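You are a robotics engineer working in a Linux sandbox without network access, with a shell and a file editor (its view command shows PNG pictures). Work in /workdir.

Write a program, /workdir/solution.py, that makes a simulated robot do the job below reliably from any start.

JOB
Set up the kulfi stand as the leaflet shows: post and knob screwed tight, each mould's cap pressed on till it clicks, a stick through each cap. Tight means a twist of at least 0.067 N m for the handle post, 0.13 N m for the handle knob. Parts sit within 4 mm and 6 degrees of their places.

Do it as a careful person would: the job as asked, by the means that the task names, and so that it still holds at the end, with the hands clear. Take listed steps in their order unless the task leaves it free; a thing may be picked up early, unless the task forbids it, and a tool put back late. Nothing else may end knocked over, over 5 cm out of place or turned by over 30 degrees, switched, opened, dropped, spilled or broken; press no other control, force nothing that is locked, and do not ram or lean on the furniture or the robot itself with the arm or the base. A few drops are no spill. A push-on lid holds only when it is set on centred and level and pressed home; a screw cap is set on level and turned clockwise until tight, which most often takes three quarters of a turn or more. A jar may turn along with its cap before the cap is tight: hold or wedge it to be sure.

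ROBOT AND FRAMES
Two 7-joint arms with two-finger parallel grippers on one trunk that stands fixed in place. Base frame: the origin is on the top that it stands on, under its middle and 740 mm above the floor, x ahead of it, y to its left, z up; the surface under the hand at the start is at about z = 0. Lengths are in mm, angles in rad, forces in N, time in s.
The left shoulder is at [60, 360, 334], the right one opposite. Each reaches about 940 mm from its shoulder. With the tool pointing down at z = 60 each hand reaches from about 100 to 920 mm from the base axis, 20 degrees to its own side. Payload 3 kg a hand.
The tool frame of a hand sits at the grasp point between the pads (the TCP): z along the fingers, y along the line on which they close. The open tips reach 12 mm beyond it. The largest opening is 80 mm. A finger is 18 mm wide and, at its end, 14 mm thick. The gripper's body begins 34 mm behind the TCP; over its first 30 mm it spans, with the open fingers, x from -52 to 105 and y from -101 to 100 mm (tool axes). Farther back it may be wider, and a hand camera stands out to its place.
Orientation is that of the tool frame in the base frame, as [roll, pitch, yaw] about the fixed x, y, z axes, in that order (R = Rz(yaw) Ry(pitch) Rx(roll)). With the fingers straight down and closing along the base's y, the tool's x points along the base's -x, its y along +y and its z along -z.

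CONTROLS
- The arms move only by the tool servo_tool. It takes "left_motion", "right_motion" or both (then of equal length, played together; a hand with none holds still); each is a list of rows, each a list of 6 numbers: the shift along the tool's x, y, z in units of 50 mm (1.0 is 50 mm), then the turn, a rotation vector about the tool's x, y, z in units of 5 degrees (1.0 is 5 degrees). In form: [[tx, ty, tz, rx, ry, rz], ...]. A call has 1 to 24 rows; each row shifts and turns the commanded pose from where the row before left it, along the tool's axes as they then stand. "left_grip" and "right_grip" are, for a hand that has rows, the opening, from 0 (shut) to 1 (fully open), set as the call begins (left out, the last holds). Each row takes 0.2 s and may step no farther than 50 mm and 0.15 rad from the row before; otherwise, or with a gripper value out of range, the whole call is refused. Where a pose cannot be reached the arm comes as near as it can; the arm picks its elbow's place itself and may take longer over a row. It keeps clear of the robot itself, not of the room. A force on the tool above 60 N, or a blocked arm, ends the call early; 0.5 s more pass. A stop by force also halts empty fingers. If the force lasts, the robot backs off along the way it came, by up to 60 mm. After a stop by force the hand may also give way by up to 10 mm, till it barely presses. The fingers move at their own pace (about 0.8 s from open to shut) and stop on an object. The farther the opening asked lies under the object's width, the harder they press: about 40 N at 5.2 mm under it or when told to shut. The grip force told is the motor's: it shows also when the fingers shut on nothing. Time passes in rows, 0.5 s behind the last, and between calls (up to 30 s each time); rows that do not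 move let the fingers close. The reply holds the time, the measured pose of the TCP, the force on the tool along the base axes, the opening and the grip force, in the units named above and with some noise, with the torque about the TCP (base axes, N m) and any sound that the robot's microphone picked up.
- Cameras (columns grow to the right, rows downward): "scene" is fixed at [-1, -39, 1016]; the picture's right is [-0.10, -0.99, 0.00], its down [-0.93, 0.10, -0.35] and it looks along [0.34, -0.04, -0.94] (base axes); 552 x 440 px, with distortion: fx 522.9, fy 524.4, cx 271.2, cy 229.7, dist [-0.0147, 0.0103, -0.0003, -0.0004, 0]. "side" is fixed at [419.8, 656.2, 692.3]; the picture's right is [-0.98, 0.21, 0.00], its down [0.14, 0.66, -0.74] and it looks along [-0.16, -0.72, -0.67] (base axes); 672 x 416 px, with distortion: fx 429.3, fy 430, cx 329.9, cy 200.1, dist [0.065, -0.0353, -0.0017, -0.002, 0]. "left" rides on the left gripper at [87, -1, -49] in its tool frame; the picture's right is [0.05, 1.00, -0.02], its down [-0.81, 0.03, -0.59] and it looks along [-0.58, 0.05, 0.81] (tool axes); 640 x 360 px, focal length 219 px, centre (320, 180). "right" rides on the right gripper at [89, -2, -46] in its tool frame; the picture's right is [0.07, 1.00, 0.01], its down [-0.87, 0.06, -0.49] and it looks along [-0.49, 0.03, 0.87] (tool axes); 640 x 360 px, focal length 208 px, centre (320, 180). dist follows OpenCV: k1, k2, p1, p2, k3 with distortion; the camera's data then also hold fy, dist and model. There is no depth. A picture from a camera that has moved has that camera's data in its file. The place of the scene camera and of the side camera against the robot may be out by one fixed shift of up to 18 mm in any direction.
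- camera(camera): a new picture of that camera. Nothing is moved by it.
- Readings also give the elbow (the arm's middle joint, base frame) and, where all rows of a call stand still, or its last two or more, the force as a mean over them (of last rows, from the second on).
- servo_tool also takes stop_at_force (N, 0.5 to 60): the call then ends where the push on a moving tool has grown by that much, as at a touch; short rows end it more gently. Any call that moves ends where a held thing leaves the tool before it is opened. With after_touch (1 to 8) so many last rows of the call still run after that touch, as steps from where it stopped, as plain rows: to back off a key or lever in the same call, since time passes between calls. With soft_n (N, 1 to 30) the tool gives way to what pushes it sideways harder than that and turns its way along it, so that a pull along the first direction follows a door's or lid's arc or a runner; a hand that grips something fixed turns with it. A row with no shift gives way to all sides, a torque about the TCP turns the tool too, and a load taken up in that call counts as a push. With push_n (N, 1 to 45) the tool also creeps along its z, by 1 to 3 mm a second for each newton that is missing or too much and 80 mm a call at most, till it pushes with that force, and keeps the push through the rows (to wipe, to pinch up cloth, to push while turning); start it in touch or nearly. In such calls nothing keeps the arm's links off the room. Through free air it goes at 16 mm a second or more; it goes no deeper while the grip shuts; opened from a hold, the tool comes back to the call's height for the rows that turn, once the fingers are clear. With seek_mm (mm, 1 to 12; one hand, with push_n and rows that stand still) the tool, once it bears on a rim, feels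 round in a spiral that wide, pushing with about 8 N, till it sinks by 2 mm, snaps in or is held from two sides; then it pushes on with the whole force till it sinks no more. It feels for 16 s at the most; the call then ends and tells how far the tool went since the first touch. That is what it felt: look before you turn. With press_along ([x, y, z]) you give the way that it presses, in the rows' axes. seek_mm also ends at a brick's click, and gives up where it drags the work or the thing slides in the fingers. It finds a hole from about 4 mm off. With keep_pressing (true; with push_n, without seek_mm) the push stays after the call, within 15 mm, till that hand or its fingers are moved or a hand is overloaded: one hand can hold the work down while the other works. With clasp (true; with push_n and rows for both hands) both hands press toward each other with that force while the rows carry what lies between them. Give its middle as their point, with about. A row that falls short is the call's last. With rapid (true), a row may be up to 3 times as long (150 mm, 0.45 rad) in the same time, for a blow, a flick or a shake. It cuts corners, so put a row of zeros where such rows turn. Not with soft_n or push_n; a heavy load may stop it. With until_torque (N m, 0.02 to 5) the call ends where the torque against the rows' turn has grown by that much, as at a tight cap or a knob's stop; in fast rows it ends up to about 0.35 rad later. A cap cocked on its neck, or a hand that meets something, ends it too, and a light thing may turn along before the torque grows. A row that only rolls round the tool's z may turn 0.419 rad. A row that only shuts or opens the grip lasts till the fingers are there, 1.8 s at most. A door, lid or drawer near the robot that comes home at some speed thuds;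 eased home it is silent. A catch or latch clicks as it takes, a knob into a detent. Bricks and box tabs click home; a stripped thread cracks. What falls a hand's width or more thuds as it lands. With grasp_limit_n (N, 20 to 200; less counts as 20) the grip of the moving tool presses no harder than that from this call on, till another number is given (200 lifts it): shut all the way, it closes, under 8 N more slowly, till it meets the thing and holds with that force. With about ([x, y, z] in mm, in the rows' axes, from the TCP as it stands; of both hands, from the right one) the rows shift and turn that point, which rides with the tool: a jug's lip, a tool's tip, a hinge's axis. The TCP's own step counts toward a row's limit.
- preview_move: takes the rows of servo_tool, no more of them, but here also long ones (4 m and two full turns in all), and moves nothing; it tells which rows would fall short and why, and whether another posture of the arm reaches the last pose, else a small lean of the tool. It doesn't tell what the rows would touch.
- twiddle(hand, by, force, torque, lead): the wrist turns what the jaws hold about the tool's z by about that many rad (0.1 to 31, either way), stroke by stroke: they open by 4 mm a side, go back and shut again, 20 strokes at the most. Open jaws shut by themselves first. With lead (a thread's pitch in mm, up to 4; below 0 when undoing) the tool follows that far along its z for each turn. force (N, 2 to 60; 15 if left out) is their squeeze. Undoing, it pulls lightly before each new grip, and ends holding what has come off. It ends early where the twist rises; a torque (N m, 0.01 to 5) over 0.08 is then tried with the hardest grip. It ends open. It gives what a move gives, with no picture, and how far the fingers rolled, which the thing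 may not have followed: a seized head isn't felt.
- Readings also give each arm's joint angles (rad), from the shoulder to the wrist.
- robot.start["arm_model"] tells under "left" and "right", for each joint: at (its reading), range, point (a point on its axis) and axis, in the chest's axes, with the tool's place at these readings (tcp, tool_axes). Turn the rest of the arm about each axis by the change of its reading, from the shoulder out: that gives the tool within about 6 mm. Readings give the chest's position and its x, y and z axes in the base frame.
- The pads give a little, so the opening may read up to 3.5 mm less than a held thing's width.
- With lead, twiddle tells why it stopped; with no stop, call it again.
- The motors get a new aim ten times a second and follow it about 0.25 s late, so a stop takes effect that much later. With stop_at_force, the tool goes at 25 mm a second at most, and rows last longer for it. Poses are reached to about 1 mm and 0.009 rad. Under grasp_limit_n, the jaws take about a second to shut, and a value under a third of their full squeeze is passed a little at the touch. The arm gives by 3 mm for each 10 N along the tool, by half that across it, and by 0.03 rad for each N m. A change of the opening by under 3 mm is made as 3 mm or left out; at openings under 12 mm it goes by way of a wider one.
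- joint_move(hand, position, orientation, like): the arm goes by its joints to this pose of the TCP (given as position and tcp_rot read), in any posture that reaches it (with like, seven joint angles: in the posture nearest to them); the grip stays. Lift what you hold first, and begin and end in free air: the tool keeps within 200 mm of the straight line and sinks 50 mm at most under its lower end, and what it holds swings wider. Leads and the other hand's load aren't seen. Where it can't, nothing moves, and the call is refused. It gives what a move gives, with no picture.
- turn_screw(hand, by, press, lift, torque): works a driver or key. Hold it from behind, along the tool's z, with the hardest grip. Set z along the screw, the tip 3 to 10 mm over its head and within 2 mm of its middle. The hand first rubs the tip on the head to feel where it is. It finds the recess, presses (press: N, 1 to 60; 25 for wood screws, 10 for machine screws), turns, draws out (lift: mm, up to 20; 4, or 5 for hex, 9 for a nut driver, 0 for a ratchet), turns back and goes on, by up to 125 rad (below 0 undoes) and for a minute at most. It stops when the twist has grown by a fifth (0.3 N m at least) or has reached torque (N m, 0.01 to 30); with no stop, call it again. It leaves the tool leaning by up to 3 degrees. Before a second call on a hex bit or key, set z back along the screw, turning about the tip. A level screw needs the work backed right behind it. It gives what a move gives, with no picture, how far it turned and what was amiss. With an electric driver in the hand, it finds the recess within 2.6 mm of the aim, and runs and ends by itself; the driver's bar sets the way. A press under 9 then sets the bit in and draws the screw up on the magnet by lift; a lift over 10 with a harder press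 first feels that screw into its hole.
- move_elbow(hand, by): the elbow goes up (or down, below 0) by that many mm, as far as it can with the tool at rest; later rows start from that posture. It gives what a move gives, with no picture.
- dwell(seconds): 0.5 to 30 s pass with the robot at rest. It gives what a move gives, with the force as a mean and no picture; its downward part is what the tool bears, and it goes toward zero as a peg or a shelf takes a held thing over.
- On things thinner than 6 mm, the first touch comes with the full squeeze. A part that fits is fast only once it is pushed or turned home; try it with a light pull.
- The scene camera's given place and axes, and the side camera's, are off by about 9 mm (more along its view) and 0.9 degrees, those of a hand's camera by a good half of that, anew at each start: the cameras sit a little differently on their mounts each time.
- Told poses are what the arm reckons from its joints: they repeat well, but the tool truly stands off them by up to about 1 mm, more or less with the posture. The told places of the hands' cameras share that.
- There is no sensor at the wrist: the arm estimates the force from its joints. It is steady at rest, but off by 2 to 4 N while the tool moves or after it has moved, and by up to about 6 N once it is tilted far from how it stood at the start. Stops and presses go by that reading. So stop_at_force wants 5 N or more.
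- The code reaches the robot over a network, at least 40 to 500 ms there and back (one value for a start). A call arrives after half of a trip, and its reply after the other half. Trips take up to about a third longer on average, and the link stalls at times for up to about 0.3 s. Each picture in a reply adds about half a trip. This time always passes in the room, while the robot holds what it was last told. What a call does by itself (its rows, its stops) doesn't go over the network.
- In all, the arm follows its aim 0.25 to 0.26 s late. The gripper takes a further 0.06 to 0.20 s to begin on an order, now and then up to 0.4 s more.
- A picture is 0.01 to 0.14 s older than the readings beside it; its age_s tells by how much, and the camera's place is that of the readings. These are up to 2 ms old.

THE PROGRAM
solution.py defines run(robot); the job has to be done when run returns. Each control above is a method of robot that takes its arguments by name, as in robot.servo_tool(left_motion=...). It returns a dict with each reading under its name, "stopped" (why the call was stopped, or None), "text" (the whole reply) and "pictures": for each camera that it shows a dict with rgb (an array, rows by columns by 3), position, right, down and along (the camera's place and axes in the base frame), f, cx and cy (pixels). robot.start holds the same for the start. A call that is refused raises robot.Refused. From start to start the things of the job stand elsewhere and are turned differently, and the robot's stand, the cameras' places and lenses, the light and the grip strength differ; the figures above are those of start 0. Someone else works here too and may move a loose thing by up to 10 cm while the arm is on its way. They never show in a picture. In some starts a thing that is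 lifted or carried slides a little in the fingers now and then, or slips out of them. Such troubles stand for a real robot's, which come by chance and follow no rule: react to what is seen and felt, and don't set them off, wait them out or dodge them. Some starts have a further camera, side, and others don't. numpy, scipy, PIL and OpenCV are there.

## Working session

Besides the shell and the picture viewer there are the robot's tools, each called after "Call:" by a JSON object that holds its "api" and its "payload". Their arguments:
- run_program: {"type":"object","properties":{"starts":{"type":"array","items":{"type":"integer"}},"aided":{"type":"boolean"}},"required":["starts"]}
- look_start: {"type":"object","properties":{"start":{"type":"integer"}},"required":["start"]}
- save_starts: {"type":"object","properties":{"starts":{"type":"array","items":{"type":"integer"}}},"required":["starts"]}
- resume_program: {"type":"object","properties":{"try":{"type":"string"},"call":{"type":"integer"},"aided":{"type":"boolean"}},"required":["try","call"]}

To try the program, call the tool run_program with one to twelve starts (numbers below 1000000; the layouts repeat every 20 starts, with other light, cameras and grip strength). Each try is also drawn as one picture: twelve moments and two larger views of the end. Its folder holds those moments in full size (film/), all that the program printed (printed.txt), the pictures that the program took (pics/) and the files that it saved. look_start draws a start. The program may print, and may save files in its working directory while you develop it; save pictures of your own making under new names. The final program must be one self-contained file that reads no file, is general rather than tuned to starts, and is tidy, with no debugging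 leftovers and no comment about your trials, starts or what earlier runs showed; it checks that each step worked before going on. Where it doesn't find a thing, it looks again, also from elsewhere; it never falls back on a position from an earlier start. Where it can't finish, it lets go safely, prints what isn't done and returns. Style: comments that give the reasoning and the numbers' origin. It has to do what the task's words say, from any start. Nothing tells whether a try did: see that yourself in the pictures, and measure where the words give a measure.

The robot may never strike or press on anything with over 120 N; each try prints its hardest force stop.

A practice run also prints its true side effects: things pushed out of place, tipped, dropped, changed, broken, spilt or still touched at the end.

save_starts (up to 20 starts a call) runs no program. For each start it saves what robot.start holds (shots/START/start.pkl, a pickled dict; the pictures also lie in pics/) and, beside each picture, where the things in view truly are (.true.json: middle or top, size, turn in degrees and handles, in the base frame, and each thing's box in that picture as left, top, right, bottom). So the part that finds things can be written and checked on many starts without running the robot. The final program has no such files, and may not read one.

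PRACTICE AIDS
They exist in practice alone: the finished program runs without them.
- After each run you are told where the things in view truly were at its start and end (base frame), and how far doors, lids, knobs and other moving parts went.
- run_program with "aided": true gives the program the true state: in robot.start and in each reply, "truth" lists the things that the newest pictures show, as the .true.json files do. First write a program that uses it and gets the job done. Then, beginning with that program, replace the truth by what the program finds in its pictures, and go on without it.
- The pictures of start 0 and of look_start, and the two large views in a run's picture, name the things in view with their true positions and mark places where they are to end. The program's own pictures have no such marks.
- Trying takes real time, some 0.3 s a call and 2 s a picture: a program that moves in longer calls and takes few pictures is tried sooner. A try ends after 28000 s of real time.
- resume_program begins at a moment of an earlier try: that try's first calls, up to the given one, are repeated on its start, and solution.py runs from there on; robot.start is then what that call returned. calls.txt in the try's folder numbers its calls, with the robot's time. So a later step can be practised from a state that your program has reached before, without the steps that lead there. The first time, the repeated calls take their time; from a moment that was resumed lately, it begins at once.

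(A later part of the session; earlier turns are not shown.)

```bash
cd /workdir; ls dev runs | head -100; wc dev/p*.py; cat dev/p1_motion.py
```

```text
dev:
base0.py
base1.py
base2.py
bexp
build
calls.py
caps.pkl
crop.py
data.py
fake.py
hook.py
hooks.txt
kin0.py
layouts.pkl
lg
mont.py
old
old2
old3
ortho0.py
p1_motion.py
p2_vision.py
p3_job.py
ref.pkl
replay.py
room0.py
stat.py
survey0.py
tr
tw.py

runs:
002_start0
003_start0
005_start3
006_start3
007_start3
008_start3
009_start3
010_start3
011_start3
012_start3
013_start3
014_start3
015_start3
016_start3
017_start3
018_start3
019_start3
020_start3
021_start3
022_start3
023_start3
024_start3
025_start3
026_start3
027_start26
027_start35
028_start20
028_start21
028_start22
028_start24
028_start25
028_start27
028_start28
028_start30
028_start31
028_start32
029_start7
030_start15
031_start11
031_start13
031_start14
031_start15
031_start6
031_start8
032_start40
032_start41
032_start42
032_start43
032_start44
032_start45
032_start48
032_start49
032_start50
032_start52
032_start53
032_start66
035_start41
035_start43
035_start44
035_start47
035_start51
035_start54
035_start55
035_start56
035_start57
035_start58
035_start59
  510  3273 27273 dev/p1_motion.py
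  280  1925 14843 dev/p2_vision.py
  783  5192 43154 dev/p3_job.py
 1573 10390 85270 total
"""Sets up the kulfi stand: post, knob, six moulds, six caps, six sticks.

Lengths are in mm, angles in rad. A hand's pose is [x, y, z, yaw, lean]: the jaws always close
along a level line, and the wrist leans by `lean` toward the heading `yaw`, away from its camera.
Every part is round and upright, so it may be set down with any yaw, but with the lean it was
taken with.
"""
from collections import namedtuple

import cv2
import numpy as np
from scipy.optimize import least_squares
from scipy.spatial.distance import cdist
from scipy.spatial.transform import Rotation

UP = np.array([0.0, 0.0, 1.0])
CHANCE = np.random.default_rng(0)
TOUCH = 7              # N; the force reading wanders by up to 4 N on the move
WRIST = slice(-5, -3)  # the wrist's two among the balls that cover an arm


class Trouble(Exception):
    """A step did not go as planned; it may be tried again."""


class NoWay(Trouble):
    """A move was ruled out before it began."""


def unit(angle):
    """Level unit vector(s) with this heading."""
    angle = np.asarray(angle, float)
    return np.stack([np.cos(angle), np.sin(angle), np.zeros_like(angle)], -1)


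def heading(vector):
    return np.arctan2(vector[..., 1], vector[..., 0])


def span(vector):
    """Length of a vector's level part."""
    return np.hypot(vector[..., 0], vector[..., 1])


def wrap(angle, period=2 * np.pi):
    return (angle + period / 2) % period - period / 2


def tool_axes(pose):
    """The tool's x, y and z axes as columns, for one pose or many."""
    ahead, lean = unit(pose[..., 3]), pose[..., 4:5]
    x = np.sin(lean) * UP - np.cos(lean) * ahead
    z = -np.cos(lean) * UP - np.sin(lean) * ahead
    return np.stack([x, np.cross(z, x), z], -1)


def shifted(pose, shift=0.0, up=0.0, turn=0.0):
    pose = np.array(pose, float)
    pose[..., :3] += shift + up * UP
    pose[..., 3] += turn
    return pose


def cheapest_first(options):
    return sorted(options, key=lambda option: option[0])


def line(start, end, step=40.0, turn=0.13):
    """Poses from start (left out) to end; a row may go 50 mm and 0.15 rad at most."""
    way = end - start
    rows = int(max(np.linalg.norm(way[:3]) / step, np.linalg.norm(way[3:]) / turn)) + 1
    return start + way * np.arange(1, rows + 1)[:, None] / rows


def corner_gap(side, above):
    """Distance from a thing, given how far beside it and how far over its top; below 0 inside it."""
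    return np.where(np.minimum(side, above) > 0, np.hypot(side, above), np.maximum(side, above))


def gap_to_columns(points, columns):
    """Distance of points (..., 3) from the nearest upright cylinder [x, y, radius, top]."""
    columns = np.asarray(columns, float)
    return corner_gap(span(points[..., None, :2] - columns[:, :2]) - columns[:, 2],
                      points[..., None, 2] - columns[:, 3]).min(-1)


def hand_rods(opening):
    """The hand's underside as rods along its y: [x, z, inner |y|, outer |y|], 2.5 apart.
    The outlines were measured in pictures that one hand took of the other."""
    half = opening / 2
    outlines = [(half, half + 14, [(-9, -6), (-9, 12), (9, 12), (9, -6)]),                   # fingertips
                (half, half + 19, [(-10, -20), (-10, -6), (10, -6), (10, -20)]),
                (half, half + 28, [(-11, -34), (-11, -20), (11, -20), (11, -34)]),
                (0, 103, [(-31, -110), (-19, -34), (19, -34), (31, -110)]),                  # body
                (0, 95, [(-35, -150), (-35, -110), (35, -110), (35, -150)]),                 # wrist
                (0, 28, [(-44, -150), (-44, -110), (44, -110), (44, -150)]),
                (0, 18, [(-54, -84), (-54, -45), (-22, -45)]),                               # box on its back
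                (0, 7, [(27, -90), (78, -68)]),                                              # camera's bracket
                (0, 16, [(71, -65), (98, -48), (112, -71), (88, -88)])]                      # camera
    return np.array([[*point, inner, outer] for inner, outer, corners in outlines for a, b in zip(corners, corners[1:])
                     for point in np.linspace(a, b, int(span(np.subtract(a, b)) / 2.5) + 2)])


def clearance(poses, opening, columns):
    """The least gap between the hand and the columns, for each pose."""
    (x, z, inner, outer), columns = hand_rods(opening).T[:, :, None], np.array(columns, float)
    gaps = []
    for pose in poses:
        near = columns[span(columns - pose[:4]) - columns[:, 2] < 170]
        offset, (cos, sin, _) = near[:, :2] - pose[:2], unit(pose[4])
        ahead, aside = offset @ unit(pose[3])[:2], np.abs(offset @ unit(pose[3] + np.pi / 2)[:2])
        side = np.hypot(ahead + x * cos + z * sin, aside - np.clip(aside, inner, outer)) - near[:, 2]
        gaps.append(corner_gap(side, pose[2] + x * sin - z * cos - near[:, 3]).min(initial=99))
    return np.array(gaps)


class Room:
    """Where the arms' links may not go. The robot keeps clear of itself, but not of the room.

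    The kit lies in the corner of a counter. Measured from the stand, along the counter's edges,
    the back wall is 380 ahead, and the side wall 625 to the right with a window in it. The
    leaflet leans toward the back wall at 50 degrees, from 200 ahead, left of the stand.
    """
    # The camera mast at the robot's middle, as [x, y, radius, top]: its foot, its plate, and the
    # low end of its pole, which leans back by 1 in 4.
    MAST = [[0, 0, 51, 60], *([x, 0, 33, 115] for x in range(-90, 51, 20)), [-8, 0, 24, 150], [-22, 0, 24, 220]]
    # Boxes as (lowest corner, highest corner) in [ahead, left, up].
    BOXES = np.array([[[380, -3e3, -3e3], [3e3, 3e3, 3e3]],      # back wall
                      [[85, -3e3, 770], [3e3, 3e3, 3e3]],        # shelf on it
                      [[240, -3e3, 675], [3e3, 3e3, 3e3]],       # room for the shelf's brackets
                      [[-3e3, -3e3, -3e3], [3e3, -625, 3e3]],    # side wall
                      [[-3e3, -3e3, 410], [-270, -595, 3e3]],    # window frame
                      [[-3e3, -3e3, 410], [-255, -555, 500]]])   # window sill

    def __init__(self):
        self.origin, self.axes = np.zeros(3), np.eye(3)

    def anchor(self, origin, yaw):
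        self.origin, self.axes = origin.copy(), np.stack([unit(yaw), unit(yaw + np.pi / 2), UP], 1)

    def place(self, ahead, left):
        return self.origin + self.axes @ [ahead, left, 0]

    def gap(self, points):
        to_pole = np.hypot(points[..., 0] + (points[..., 2] - 100) / 4, points[..., 1]) - 25
        gap = np.minimum(gap_to_columns(points, self.MAST), to_pole)
        local = (points - self.origin) @ self.axes
        outside = np.maximum(self.BOXES[:, 0] - local[..., None, :], local[..., None, :] - self.BOXES[:, 1])
        to_box = np.linalg.norm(np.maximum(outside, 0), axis=-1) + np.minimum(outside.max(-1), 0)
        to_leaflet = np.maximum((local - [200, 0, 0]) @ [-0.77, 0, 0.64], -50 - local[..., 1])
        return np.min([gap, to_box.min(-1), to_leaflet], 0)


class Arm:
    """One arm: its readings, a model of its joints, and moves that are checked before they run."""

    def __init__(self, robot, name, room):
        self.robot, self.name, self.room = robot, name, room
        self.side = 1 if name == "left" else -1
        model, chest = robot.start["arm_model"][name], np.array(robot.start["chest position"])
        self.at, self.limits = np.array(model["at"]), np.array(model["range"])
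        self.joint_axes = np.array(model["axis"])
        self.joint_points = np.array(model["point"] + [model["tcp"]]) + chest
        self.model_tool = np.array(model["tool_axes"]).T
        self.base = self.joint_points[0] * [1, 1, 0]
        self.forearm_sense = np.sign(self.joint_axes[4] @ (self.joint_points[5] - self.joint_points[3]))
        self.mount, self.held, self.other, self.cornered, self.heard = np.zeros(6), None, None, False, ""
        self.read(robot.start)
        self.source = self.pose

    def read(self, reply):
        def get(key):
            return np.array(reply[f"{self.name}_{key}"], float)
        self.joints, self.opening = get("joint angles"), float(get("opening"))
        self.position = get("position")
        self.axes = Rotation.from_euler("xyz", get("tcp_rot")).as_matrix()
        self.push = reply.get(f"{self.name}_mean force", get("ft_force"))[2]
        self.twist, self.squeeze = get("torque")[2], float(get("finger_force"))
        self.heard += str(reply.get("heard", ""))
        yaw, lean = heading(self.axes[:, 1]) - np.pi / 2, np.arctan2(self.axes[2, 0], -self.axes[2, 2])
        self.pose = self.on_lap(np.array([*self.position, yaw, lean]), self.joints)
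        self.aim, self.aim_axes = self.pose, self.axes

    def on_lap(self, pose, joints):
        """The hand turns by more than a full circle; its joints tell on which lap the yaw is."""
        off = pose[..., 3] - self.bearing(pose) - self.side * (joints[..., 4] + joints[..., 6])
        return shifted(pose, turn=wrap(off) - off)

    def bearing(self, point):
        return heading(point[..., :3] - self.base)

    # ---- the model -------------------------------------------------------------------------

    def forward(self, joints):
        """Joint axes, joint points with the TCP last, and tool axes, for rows of joint angles."""
        turn = np.tile(np.eye(3), (len(joints), 1, 1))
        axes, points = [], [np.tile(self.joint_points[0], (len(joints), 1))]
        for axis, link, angle in zip(self.joint_axes, np.diff(self.joint_points, axis=0), (joints - self.at).T):
            axes.append(turn @ axis)
            turn = turn @ Rotation.from_rotvec(angle[:, None] * axis).as_matrix()
            points.append(points[-1] + turn @ link)
        return np.stack(axes, 1), np.stack(points, 1), turn @ self.model_tool

    def solve(self, joints, poses, free=1.0):
        """Least joint motion that reaches the poses, which is how the robot itself moves."""
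        goal = tool_axes(poses)
        for _ in range(14):
            axes, points, tool = self.forward(joints)
            error = np.c_[(poses[:, :3] - points[:, 7]) / 1000,
                          Rotation.from_matrix(goal @ tool.swapaxes(1, 2)).as_rotvec()]
            reached = np.abs(error).max(1) < 1e-3
            if reached.all():
                break
            slope = np.concatenate([np.cross(axes, points[:, 7:] - points[:, :7]) / 1000, axes], 2) * free
            step = (slope @ np.linalg.solve(slope.swapaxes(1, 2) @ slope + 1e-4 * np.eye(6), error[..., None]))[..., 0]
            joints = joints + step / np.maximum(1, np.abs(step).max(1, keepdims=True) / 0.4)
        return joints, reached

    def seed(self, poses, roll):
        bearing, seed = self.bearing(poses), np.tile([0, 0, 0, 2.2, 0, 0.9, 0], (len(poses), 1))
        seed[:, 0], seed[:, 4], seed[:, 6] = -self.side * bearing, roll, self.side * (poses[:, 3] - bearing) - roll
        return seed

    def upright(self, poses):
        """Joint angles with the elbow straight up (third joint at zero), and about how many mm the
        hand could stray before they would no longer do; below 0 they don't."""
        joints, reached = self.solve(self.seed(poses, 0), poses, (np.arange(7) != 2)[:, None])
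        # A joint at its end makes the robot throw the elbow about, and so does a forearm that rolls
        # far under a nearly stretched wrist. The last joint also has to make up for the elbow's creep.
        roll = 1 + 2 * np.clip(joints[:, 5] - 0.6, 0, 0.3) - np.abs(joints[:, 4])
        slack = np.min([300 * self.to_limit(joints, [0.085] * 6 + [0.25]), self.room_gap(joints) - 15, 60 * roll], 0)
        return joints, np.where(reached, slack, -500)

    def rolled(self, poses, roll):
        """The same with the forearm rolled by that angle. The hand sits 88 beside the forearm's
        axis, so it can then come down much nearer to the arm's base."""
        joints = self.seed(poses, roll) + [0, 0.4, 0, 0.5, 0, -0.9, 0]
        for _ in range(2):
            joints, reached = self.solve(joints, poses, (np.arange(7) != 4)[:, None])
        joints[:, 6] = self.limits[6].mean() + wrap(joints[:, 6] - self.limits[6].mean())
        return joints, np.where(reached, self.slack(joints), -500)

    def slack(self, joints):
        middles, radii = self.balls(joints)
        to_shoulder = gap_to_columns(middles[:, WRIST], [[*self.base[:2], 72, 420]]) - radii[WRIST]
        return np.min([300 * self.to_limit(joints, 0.085), self.room_gap(joints) - 8, to_shoulder.min(1) - 15], 0)

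    def balls(self, joints):
        """Middles and radii of balls that cover shoulder, upper arm, elbow, forearm (which passes the
        wrist on its right), wrist, hand and camera."""
        axes, points, tool = self.forward(joints)
        balls = [(points[:, 1] + share * (points[:, 2] - points[:, 1]), 58) for share in (0.35, 0.6, 0.85)]
        balls += [(points[:, joint] + out * axes[:, joint], 56)
                  for joint, out in ((1, -78), (1, 78), (3, -58), (3, 58), (5, -76), (5, 0))]
        balls += [(points[:, 5] - back * axes[:, 4] * self.forearm_sense - right * axes[:, 5], radius)
                  for back, right, radius in ((340, 0, 60), (230, 0, 60), (120, 70, 45))]
        balls += [(points[:, 7] + tool @ middle, radius) for *middle, radius in
                  ([0, 0, -240, 50], [0, 0, -135, 45], [0, 72, -65, 35], [0, -72, -65, 35], [90, 0, -68, 25])]
        return np.stack([middle for middle, _ in balls], 1), np.array([radius for _, radius in balls])

    def room_gap(self, joints):
        middles, radii = self.balls(joints)
        to_shoulder = np.linalg.norm(middles - self.other.joint_points[1], axis=-1) - 120
        to_base = gap_to_columns(middles, [[*self.other.base[:2], 85, 334]])
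        return (np.min([self.room.gap(middles), to_shoulder, to_base], 0) - radii).min(1)

    def gap_to_other(self, joints):
        (middles, radii), (others, _) = self.balls(joints), self.other.balls(self.other.joints[None])
        return (np.linalg.norm(middles[:, :, None] - others[0], axis=-1) - radii - radii[:, None]).min((1, 2))

    def to_limit(self, joints, margins=0.015):
        return (np.minimum(joints - self.limits[:, 0], self.limits[:, 1] - joints) - margins).min(1)

    def eased(self, poses):
        """The poses, each moved from or toward the arm's base as far as joints and room require."""
        offsets = np.arange(-140, 260, 10)
        tries = shifted(np.repeat(poses[:, None], len(offsets), 1), unit(self.bearing(poses))[:, None] * offsets[:, None])
        slack = self.upright(tries.reshape(-1, 5))[1].reshape(tries.shape[:2])
        # Higher up, the hand also has to stay off its own shoulder.
        slack = np.minimum(slack, span(tries[..., :3] - self.base) - np.minimum(60 + tries[..., 2], 220))
        return tries[np.arange(len(poses)), np.argmin(np.abs(offsets) - 5 * np.minimum(slack, 0), 1)]

    def hover(self, pose, lift):
        """A pose over this one; near the arm's base it also has to draw back the way the wrist leans."""
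        poses = shifted(np.tile(pose, (4, 1)), np.arange(4)[:, None] * 0.4 * lift * unit(pose[3]), up=lift)
        return poses[np.argmax(self.upright(poses)[1] > -3)]

    def can_follow(self, poses):
        joints = self.joints[None]
        room_margin, most_roll = min(0.0, self.room_gap(joints)[0] - 3), max(1.75, abs(self.joints[4]) + 0.6)
        for pose in poses:
            joints, reached = self.solve(joints, pose[None])
            if not reached[0] or self.to_limit(joints)[0] < 0 or self.room_gap(joints)[0] < room_margin \
                    or abs(joints[0, 4]) > most_roll:
                return False
        return True

    def lift(self, joints, pose, columns, opening):
        """The pose and joint angles as far straight above as this posture allows, 120 at most."""
        for _ in range(12):
            higher, reached = self.solve(joints[None], shifted(pose, up=10)[None])
            before, after = np.minimum(self.slack(np.r_[[joints], higher]), clearance([pose, shifted(pose, up=10)], opening, columns))
            if not reached[0] or after < min(before - 0.5, 3) or np.abs(higher - joints).max() > 0.12:
                break
            pose, joints = shifted(pose, up=10), higher[0]
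        return pose, joints

    def way_out(self, joints, columns, height):
        """A way in joint angles from any posture to an upright one in the open ahead, and its last
        pose; or None. It is found by growing a tree of short, clear steps toward random aims."""
        poses = np.array([[*(self.base + reach * unit(bearing) + (height + 20) * UP), bearing + turn, lean]
                          for reach in (330, 450) for bearing in self.side * np.array([-0.9, -0.45, 0])
                          for turn in np.arange(-3, 3.1, 0.75) for lean in (0, 0.5)])
        goals, slack = self.upright(poses)
        poses, goals = poses[slack > 5], goals[slack > 5]
        hand = np.array([[x, side * y, z] for x, z, inner, outer in hand_rods(62)[::7] for side in (-1, 1)
                         for y in np.linspace(inner, outer, int(outer - inner) // 20 + 2)])
        if self.held:
            hand = np.r_[hand, (self.held.at(circle(self.held.kind.width / 2, 0, 8)[0]) - self.position) @ self.axes]
        origin = self.forward(joints[None])[1][0, 7]

        def margins(postures):
            """The hand has to keep 8 from things and to gain height as it goes; the robot wants 55 between its arms."""
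            _, points, tool = self.forward(postures)
            corners = points[:, 7:] + hand @ tool.swapaxes(1, 2)
            return np.stack([gap_to_columns(corners, columns).min(1) - 8, self.slack(postures), self.gap_to_other(postures) - 55,
                             corners[..., 2].min(1) - 40 - np.minimum(0.4 * span(points[:, 7] - origin), 110)], 1)

        least = np.minimum(margins(joints[None]) - 2, 0)

        def clear(starts, ends):
            ways = np.linspace(starts, ends, int(np.abs(ends - starts).max() / 0.05) + 2)[1:]
            return (margins(ways.reshape(-1, 7)) > least).reshape(len(ways), -1, 4).all((0, 2))

        tree, parents = joints[None], [0]
        for _ in range(70):
            aims = goals[CHANCE.integers(len(goals), size=32)]
            aims[8:] += (joints - aims[8:]) * CHANCE.random((24, 1)) + CHANCE.normal(0, 0.6, (24, 7))
            near = cdist(aims, tree).argmin(1)
            steps = aims - tree[near]
            steps /= np.maximum(np.linalg.norm(steps, axis=1) / CHANCE.uniform(0.05, 0.4, 32), 1)[:, None]
            good = clear(tree[near], tree[near] + steps)
            tree, parents = np.r_[tree, (tree[near] + steps)[good]], parents + list(near[good])
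            distances = cdist(tree, goals)
            node, goal = np.unravel_index(distances.argmin(), distances.shape)
            if clear(tree[node], goals[goal]):
                way = [goals[goal]]
                while node:
                    if not clear(way[0], tree[parents[node]]):
                        way.insert(0, tree[node])
                    node = parents[node]
                return np.array([joints, *way]), poses[goal]
        return None

    # ---- moves -----------------------------------------------------------------------------

    def rows(self, poses):
        """A row at the present aim stands still, even where a swing has left the jaws aslant."""
        rows, position, axes = [], self.aim[:3], self.aim_axes
        for pose in poses:
            goal = self.aim_axes if (pose == self.aim).all() else tool_axes(pose)
            turn = Rotation.from_matrix(axes.T @ goal).as_rotvec()
            rows.append(np.r_[axes.T @ (pose[:3] - position) / 50, np.degrees(turn) / 5].round(6).tolist())
            position, axes = pose[:3], goal
        return rows

    def robot_can_follow(self, poses):
        """The robot's own word on the way, which includes its distance from itself."""
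        poses = poses[np.unique(np.linspace(0, len(poses) - 1, 24).round().astype(int))]
        try:
            reply = self.robot.preview_move(**{f"{self.name}_motion": self.rows(poses)})
        except self.robot.Refused:
            return False
        return not any("fall short" in key for key in reply)

    def play(self, poses, opening=None, pressing=False, **options):
        """Runs the poses; True if a stop that was asked for ended them.

        Rows count from the robot's aim. In free air that is the measured pose; while the hand
        is `pressing`, the aim lies beyond it, and the arm's give makes the force.
        """
        if (poses != self.aim).any() and not self.can_follow(poses):
            raise NoWay(f"the {self.name} arm has no safe way there")
        if opening is not None:
            options[f"{self.name}_grip"] = float(np.clip(opening / 80, 0, 1))
        for first in range(0, len(poses), 24):
            chunk = poses[first:first + 24]
            reply = self.robot.servo_tool(**{f"{self.name}_motion": self.rows(chunk)}, **options)
            self.read(reply)
            if any("out of reach" in key for key in reply):
                raise Trouble(f"the {self.name} arm fell short")
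            if reply["stopped"]:
                if "stop_at_force" in options or "until_torque" in options:
                    return True
                raise Trouble(reply["stopped"])
            if pressing:
                self.aim, self.aim_axes = chunk[-1], tool_axes(chunk[-1])
        return False

    def move(self, pose, step=40.0, turn=0.13, rest=0, **options):
        return self.play(np.array([*line(self.aim, pose, step, turn)] + [pose] * rest), **options)

    def settle(self, pose, **options):
        """Moves there, then takes out what the joints' friction has left of the way."""
        self.move(pose, rest=1, **options)
        for _ in range(2):
            if span(self.pose - pose) > 0.4 or np.abs(self.axes - tool_axes(pose)).max() > 0.006:
                self.move(pose, rest=1)

    def grip(self, opening, **options):
        self.play(self.aim[None], opening, **options)

    def feel(self, poses):
        """Goes down through the poses; True if it bears on something first. Friction shifts the
        force reading where a joint turns back, so a stop only counts if the hand gets no farther."""
        height = np.inf
        while len(poses) and self.play(poses, stop_at_force=TOUCH):
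            if self.pose[2] > height - 1:
                return True
            height = self.pose[2]
            poses = poses[poses[:, 2] < height - 1]
        return False

    def relax(self):
        """Takes back any push, and reads the gripper anew."""
        self.move(self.pose, 4, rest=2)

    def joint_move(self, position, axes, joints):
        turn = Rotation.from_matrix(axes).as_euler("xyz")
        try:
            self.read(reply := self.robot.joint_move(hand=self.name, position=position.tolist(),
                                                     orientation=turn.tolist(), like=joints.tolist()))
        except self.robot.Refused:
            return False
        if reply["stopped"]:
            raise Trouble(reply["stopped"])
        return np.abs(np.diff(self.balls(np.array([self.joints, joints]))[0][:, 5:], axis=0)).max() < 40

    def swing(self, way):
        """Follows a way in joint angles, in steps so short that the robot takes no detour."""
        steps = np.concatenate([np.linspace(a, b, int(np.abs(b - a).max() / 0.3) + 2)[1:] for a, b in zip(way, way[1:])])
        _, points, tool = self.forward(steps)
        self.cornered = True
        return all(self.joint_move(*step) for step in zip(points[:, 7], tool, steps))

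    def straighten(self):
        """The elbow creeps sideways from move to move; this puts it back up, the hand at rest."""
        joints, slack = self.upright(self.pose[None])
        if np.abs(self.joints - joints).max() > 0.15 and slack[0] > -3 and not self.twisted():
            self.joint_move(self.position, self.axes, joints[0])

    def twisted(self):
        """Whether forearm or elbow are far from where the upright posture has them."""
        joints, slack = self.upright(self.pose[None])
        return abs(self.joints[4] - joints[0, 4]) > 1 or abs(np.sin(self.joints[1]) * np.sin(self.joints[2])) > 0.65 \
            or slack[0] < -25 and np.abs(self.joints - joints).max() > 0.4

    def break_out(self, columns, height):
        """Brings a cornered or twisted arm back to where the plain routes work."""
        if self.cornered or self.twisted():
            self.move(self.lift(self.joints, self.pose, columns, self.opening)[0], 10)
            for _ in range(5):
                found = self.way_out(self.joints, columns, height)
                if found and self.swing(found[0]):
                    self.cornered = False
                    return

    def route(self, start, end, height):
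        """Up to `height`, round the arm's base on an arc, and down to the end."""
        def polar(pose):
            return np.array([span(pose[:3] - self.base), self.bearing(pose), max(pose[2], height), *pose[3:]])
        a, b = polar(start), polar(end)
        length = np.linalg.norm((b - a)[:3] * [1, max(a[0], b[0], 350), 1])
        arc = np.linspace(a, b, int(max(length / 38, np.linalg.norm((b - a)[3:]) / 0.125)) + 2)
        arc[:, :3] = self.base + arc[:, :1] * unit(arc[:, 1]) + arc[:, 2:3] * UP
        corners = [start, *self.eased(np.r_[line(start, arc[0]), arc[1:], line(arc[-1], end)][:-1]), end]
        return np.concatenate([line(p, q, 48, 0.14) for p, q in zip(corners, corners[1:])])

    def way_to(self, pose, height):
        """The route there; if the wrist can't turn on that, it first turns in the open, ahead of the robot."""
        way = self.route(self.pose, pose, height)
        if not self.can_follow(way):
            bearing = -0.6 * self.side
            via = np.array([*(self.base + 420 * unit(bearing) + height * UP), pose[3] - self.bearing(pose) + bearing, pose[4]])
            via = self.eased(via[None])[0]
            way = np.r_[self.route(self.pose, via, height), self.route(via, pose, height)]
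        return way

    def rise(self, height):
        if self.pose[2] < height - 2:
            self.play(self.route(self.pose, self.eased(shifted(self.pose, up=height - self.pose[2])[None])[0], height))
        self.straighten()

    def travel(self, pose, height, opening=None):
        """The fingers open or shut only once the hand is above everything."""
        if abs(self.joints[2]) > 0.2 or opening is not None and abs(opening - self.opening) > 2:
            self.rise(height)
        way = self.way_to(pose, height)
        if not self.can_follow(way) or not self.robot_can_follow(way):
            raise NoWay(f"the {self.name} arm can't get there")
        self.play(np.r_[way, [pose]], opening)

    def view(self):
        """A new picture from this hand, with the fingers blanked out."""
        view = View(self.robot.camera(camera=self.name)["pictures"][self.name], self.mount)
        for side in (-1, 1):
            finger = [[x, side * (self.opening / 2 + y), z] for x in (-12, 12)
                      for y, z in ((1, 14), (17, 14), (1, -36), (32, -36))]
            view.hide(self.position + finger @ self.axes.T)
        return view
```

```bash
cd /workdir; cat dev/p2_vision.py
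```

```text
# ---- seeing --------------------------------------------------------------------------------

# The kit at its middle size; all parts share one scale, which is measured on the stand.
# A part is seen by the outline of a cylinder (`radius`, from `low` to `high` over its foot).
# `tint` weighs red, green and blue so that this outline's inside is the brighter side, against
# the dark boards as well as the pale counter. `least` is the likeness that clutter stays under.
Kind = namedtuple("Kind", "name height width radius low high tint least")
STAND = Kind("stand", 56, 179, 89.5, 6.5, 6.5, None, 0.19)            # mirror-like: any edge counts
POST = Kind("post", 86, 16, 8, 75, 75, (-0.3, 0, 1), 0.45)            # the bright shoulder round its stud
KNOB = Kind("knob", 25, 31, 15.4, 12, 22, (-2, 0, 1.4), 0.42)         # the black head
MOULD = Kind("mould", 85, 42, 19.4, 85, 85, (-0.6, -0.3, -0.1), 0.4)  # the dark mouth in its bright rim
CAP = Kind("cap", 18, 48, 23.8, 0, 11.5, (-2, 2.2, 0), 0.42)          # the green skirt
STICK = Kind("stick", 130, 6, 3, 0, 130, (1.2, 1.8, -2.2), 0.36)      # pale wood
STICK_END = STICK._replace(low=92, tint=(2, 0, -1.8), least=0.25)     # what shows of it over a cap
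SOCKETS = [Kind("socket", 22, 2 * radius + 10, radius, 22, 22, (-1, -0.5, 0), 0.6)
           for radius in (14.5, 8.5, 3.7)]                            # dark holes of the boards' empty holders
SEATS = 61.3 * unit(np.arange(6) * np.pi / 3)                         # the stand's six rings


class Part:
    """A thing of the kit. `place` holds the middle of its foot and a small turn (a rotation vector),
    in the axes of its holder: the stand, a hand, or with none the robot's base."""

    def __init__(self, kind, foot, scale, holder=None):
        self.kind, self.scale, self.holder = kind, scale, holder
        self.place, self.rest_axes = np.array([*foot, 0, 0, 0], float), np.eye(3)
        self.likeness = 0.0

    @property
    def position(self):
        if self.holder is None:
            return self.place[:3].copy()
        return self.holder.position + self.holder.axes @ self.place[:3]

    @property
    def axes(self):
        own = Rotation.from_rotvec(self.place[3:]).as_matrix() @ self.rest_axes
        return own if self.holder is None else self.holder.axes @ own

    @property
    def width(self):
        return self.scale[0] * self.kind.width

    def at(self, local):
        return self.position + self.scale * local @ self.axes.T

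    def held_by(self, holder):
        part = Part(self.kind, (self.position - holder.position) @ holder.axes, self.scale, holder)
        part.rest_axes = holder.axes.T @ self.axes
        return part

    def columns(self):
        """Upright cylinders that cover the part; the thin one is a stud, boss or stick."""
        wide = self.at(UP * (self.kind.high if self.kind is CAP else self.kind.height))
        thin = self.at(UP * self.kind.height)
        return [[*wide[:2], self.width / 2, wide[2]], [*thin[:2], min(self.width / 2, 7), thin[2]]]


def circle(radius, height, count):
    outward = unit(np.arange(count) * 2 * np.pi / count)
    return radius * outward + height * UP, np.cross(UP, outward)


def outline(kind, eye, count):
    """Points and anticlockwise tangents of what is seen from `eye` (..., 3), in the part's axes."""
    if kind is STAND:
        # The base's rim, the hub, and for each seat its ring's two edges and its collar.
        circles = [circle(kind.radius, kind.high, 4 * count), circle(9, 55, count // 3)]
        circles += [(seat + points, tangents) for seat in SEATS for points, tangents in
                    (circle(radius, height, count // 3) for radius, height in ((21.1, 52.3), (17.9, 52.3), (15.9, 11.5)))]
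        return [np.concatenate(column) for column in zip(*circles)]
    # The wall shows within this angle of the eye's side; there the outline is the lower circle.
    facing = np.arccos(kind.radius / np.maximum(span(eye), kind.radius))[..., None]
    angle = wrap((np.arange(count) + 0.5) * 2 * np.pi / count) + 0 * facing
    height = np.where(np.abs(angle) < facing, kind.low, kind.high)
    upward = np.zeros(count)
    if kind in (STICK, STICK_END):
        # Most points go on its two sides, above the tube that it may stand in.
        ends = np.abs(np.sin((np.arange(count) + 0.5) * 2 * np.pi / count)) < 0.25
        upward = np.where(ends, 0, (-1) ** np.arange(count))
        angle = np.where(ends, angle, upward * facing)
        height = np.where(ends, height, kind.high - 0.72 * (kind.high - kind.low) * np.cumsum(~ends) / np.sum(~ends))
    outward = unit(heading(eye)[..., None] + angle)
    tangents = np.where(upward[:, None] == 0, np.cross(UP, outward), upward[:, None] * UP)
    return kind.radius * outward + height[..., None] * UP, tangents


class View:
    """A picture and its camera. `mount` corrects the camera's told place: a shift and a turn in
    its own axes, shared by all pictures of that camera."""

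    def __init__(self, picture, mount):
        self.mount, self.told_position = mount, np.array(picture["position"], float)
        self.told_axes = np.array([picture[key] for key in ("right", "down", "along")], float).T
        self.focal, self.centre = picture["f"], np.array([picture["cx"], picture["cy"]]) - 0.5
        # The offset keeps the grain of dark places from counting as contrast.
        self.colours = picture["rgb"].astype(np.float32) + 15

    @property
    def eye(self):
        return self.told_position + self.told_axes @ self.mount[:3]

    def pixels(self, points):
        local = (points - self.eye) @ (self.told_axes @ Rotation.from_rotvec(self.mount[3:]).as_matrix())
        return self.centre + self.focal * local[..., :2] / np.maximum(local[..., 2:], 1)

    def hide(self, corners):
        """Blanks out a convex thing that is in the way."""
        hull = cv2.convexHull(self.pixels(corners).clip(-5e3, 5e3).astype(np.int32))
        cv2.fillConvexPoly(self.colours, hull, (np.nan,) * 3)

    def colour(self, pixels):
        """Colours at these pixels; NaN where they are hidden or outside the picture."""
        flat = pixels.reshape(len(pixels), -1, 2).clip(-9, 5e3).astype(np.float32)
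        colours = cv2.remap(self.colours, flat, None, cv2.INTER_LINEAR, borderValue=(np.nan,) * 3)
        return colours.reshape(*pixels.shape[:-1], 3)

    def edge(self, points, tangents):
        """The outline's pixels and its outward normals in the picture."""
        pixels = self.pixels(points)
        along = self.pixels(points + tangents) - pixels
        return pixels, along[..., ::-1] * [-1, 1] / (span(along)[..., None] + 1e-9)


def contrast(kind, inside, outside):
    change = 2 * (inside - outside) / (inside + outside)
    return np.abs(change).sum(-1) if kind.tint is None else change @ np.float32(kind.tint)


def likeness(views, part, feet, slack=2.5, count=12):
    """How much each of many places looks like the part, from about 0 (nothing) to 1.

    Colours are compared `slack` mm to each side of the outline. A straight edge scores nothing,
    since its far side counts against it, and a printed picture doesn't keep its place when it is
    seen from elsewhere.
    """
    total, seen = np.zeros(len(feet)), np.zeros(len(feet))
    for view in views:
        middle = feet + part.scale * (part.kind.low + part.kind.high) / 2 * UP
        shown = np.flatnonzero((np.abs(view.pixels(middle) - view.centre) < view.centre + 20).all(1))
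        for some in np.array_split(shown, len(shown) // 4000 + 1) if len(shown) else []:
            points, tangents = outline(part.kind, (view.eye - feet[some]) @ part.axes / part.scale, count)
            pixels, normals = view.edge(feet[some, None] + part.at(points) - part.position, tangents @ part.axes.T)
            reach = np.maximum(1, slack * view.focal / np.linalg.norm(view.eye - middle[some], axis=1))
            step = normals * reach[:, None, None]
            votes = np.tanh(2.5 * contrast(part.kind, view.colour(pixels - step), view.colour(pixels + step)))
            if part.kind.tint is None:
                # Clutter changes along the outline as much as across it.
                step = step[..., ::-1] * [1, -1]
                votes -= np.tanh(2.5 * contrast(part.kind, view.colour(pixels - step), view.colour(pixels + step)))
            total[some] += np.nansum(votes, 1) / votes.shape[1]
            seen[some] += np.isfinite(votes).mean(1)
    return total / np.maximum(seen, 0.7 * min(len(views), 3))


Match = namedtuple("Match", "view part points normals offsets weights")


def match(view, part, reach):
    """Looks across the part's outline, `reach` pixels each way, for the edges of the picture."""
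    points, tangents = outline(part.kind, (view.eye - part.position) @ part.axes / part.scale, 48)
    pixels, normals = view.edge(part.at(points), tangents @ part.axes.T)
    steps = np.arange(-reach - 1.5, reach + 1.6, 0.5)
    across = pixels[:, None] + steps[:, None] * normals[:, None]
    profile = np.mean([view.colour(across + side * normals[:, None, ::-1] * [1, -1]) for side in (-1, 0, 1)], 0)
    # One mean for the whole profile, so that a blurred edge isn't drawn to its dark side.
    change = (profile[:, :-4] - profile[:, 4:]) / profile.mean(1, keepdims=True)
    strength = np.nan_to_num(contrast(part.kind, 1 + change / 2, 1 - change / 2))
    steps = steps[2:-2]
    peak = (strength * np.exp(-0.5 * (steps / reach) ** 2))[:, 1:-1]
    peak = 1 + np.argmax(peak * (strength[:, 1:-1] >= np.maximum(strength[:, :-2], strength[:, 2:])), 1)
    before, best, after = (strength[np.arange(len(peak)), peak + k] for k in (-1, 0, 1))
    good = (best > 0.1) & (best >= np.maximum(before, after))
    shift = steps[peak] + 0.25 * (after - before) / np.maximum(2 * best - before - after, 1e-6)
    offsets = (pixels * normals).sum(1) + shift
    return Match(view, part, points[good], normals[good], offsets[good], np.tanh(3 * best[good]))


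def misfit(found):
    """Pixels by which the edges lie outside the outline."""
    return found.offsets - (found.view.pixels(found.part.at(found.points)) * found.normals).sum(1)


def adjust(matches, free, tolerance=0.5):
    """Fits arrays in place to the edges. `free` lists (array, what it was thought to be, spread)."""
    prior = np.concatenate([before for _, before, _ in free])
    spread = np.concatenate([np.broadcast_to(each, len(array)) for array, _, each in free])
    loose = spread > 0

    def residuals(change):
        values = prior.copy()
        values[loose] += change * spread[loose]
        for array, _, _ in free:
            array[:], values = values[:len(array)], values[len(array):]
        errors = []
        for found in matches:
            error = misfit(found)
            if found.part.kind is not STAND and len(error):
                # Blur and glare swell an outline by up to half a pixel; that tells nothing of its distance.
                error = error - 0.5 * np.tanh(2 * error.mean()) * (1 - span(found.normals.mean(0))) ** 2
            errors.append(np.arcsinh(error / tolerance) * found.weights)
        # Neighbouring edge points err together, so each counts for less than a whole measurement.
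        return np.concatenate([change, 0.5 * np.concatenate(errors)])

    start = (np.concatenate([array for array, _, _ in free]) - prior)[loose] / spread[loose]
    residuals(least_squares(residuals, start, method="lm", xtol=1e-4, ftol=1e-4).x)


def fit(views, parts, free, reaches=(5, 3, 2)):
    """Draws the parts' outlines onto the edges, by changing the (array, spread) pairs in `free`."""
    free = [(array, array.copy(), spread) for array, spread in free]
    for reach in reaches:
        matches = [match(view, part, reach) for view in views for part in parts]
        adjust([found for found in matches if len(found.points) > 12] or matches, free)


def in_sight(views, part):
    """In how many of the pictures the part's outline would show; a half-hidden one counts half."""
    points = part.at(outline(part.kind, UP, 24)[0])
    return sum(np.isfinite(view.colour(view.pixels(points))).mean() for view in views)


def grid(middle, reach, step, heights=(0,)):
    steps = np.arange(-(reach // step), reach // step + 1) * step
    points = np.stack(np.meshgrid(steps, steps, heights), -1).reshape(-1, 3)
    return middle + points[span(points) <= reach]


def align(views, stand, marks, feet, yaws, slack=2.5):
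    """Puts the stand where its marks look best, of all these places and turns. Over 1 is convincing."""
    scores = []
    for yaw in yaws:
        stand.place[5] = yaw
        scores.append(np.mean([likeness(views, mark, feet + mark.position - stand.position, slack) / mark.kind.least
                               for mark in marks], 0))
    yaw, foot = np.unravel_index(np.argmax(scores), np.shape(scores))
    stand.place[:3], stand.place[5] = feet[foot], yaws[yaw]
    return np.max(scores)


def find_empty_stand(view, feet, yaws, scales, slack):
    stands = [Part(STAND, feet[0], np.array([scale], float)) for scale in scales]
    for stand in stands:
        stand.likeness = align([view], stand, [stand], feet, yaws, slack) * STAND.least
    return max(stands, key=lambda stand: stand.likeness)


def spot(views, kind, scale, feet):
    """Parts of this kind, at those of the places that look like one."""
    scores = likeness(views, Part(kind, feet[0], scale), feet)
    found = []
    while len(found) < 9 and scores.max() > 0.7 * kind.least:
        part = Part(kind, feet[scores.argmax()], scale)
        scores[span(feet - part.position) < max(14, 0.8 * kind.width)] = -1
        refine(views, part)
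        found.append(part)
    return [part for part in found if part.likeness > kind.least]


def refine(views, part, spread=3.0):
    # Only a cap is flat enough to rest aslant, on the edge of a board.
    tilt = 0.08 if part.kind is CAP and part.holder is None else 0
    fit(views, [part], [(part.place, [spread] * 3 + [tilt, tilt, 0])], (4, 2))
    part.likeness = likeness(views, part, part.position[None], 1.5, 24)[0]


def counter_heading(views):
    """The way that most level edges run (walls, leaflet, boards), within 45 degrees of straight ahead."""
    yaws, votes = np.radians(np.arange(-45, 45)), 0
    for view in views:
        grey = np.sqrt(np.nan_to_num(view.colours).mean(2))
        grey = cv2.normalize(grey, None, 0, 255, cv2.NORM_MINMAX, cv2.CV_8U)
        ends = cv2.createLineSegmentDetector().detect(grey)[0].reshape(-1, 2, 2)
        rays = np.dstack([(ends - view.centre) / view.focal, np.ones((len(ends), 2))]) @ view.told_axes.T
        level = rays / -rays[..., 2:]
        off = wrap(heading(level[:, 1] - level[:, 0]) - yaws[:, None], np.pi / 2)
        votes += np.exp(-(off / 0.04) ** 2) @ span(ends[:, 1] - ends[:, 0]) ** 1.5
    return yaws[np.argmax(votes)]
```

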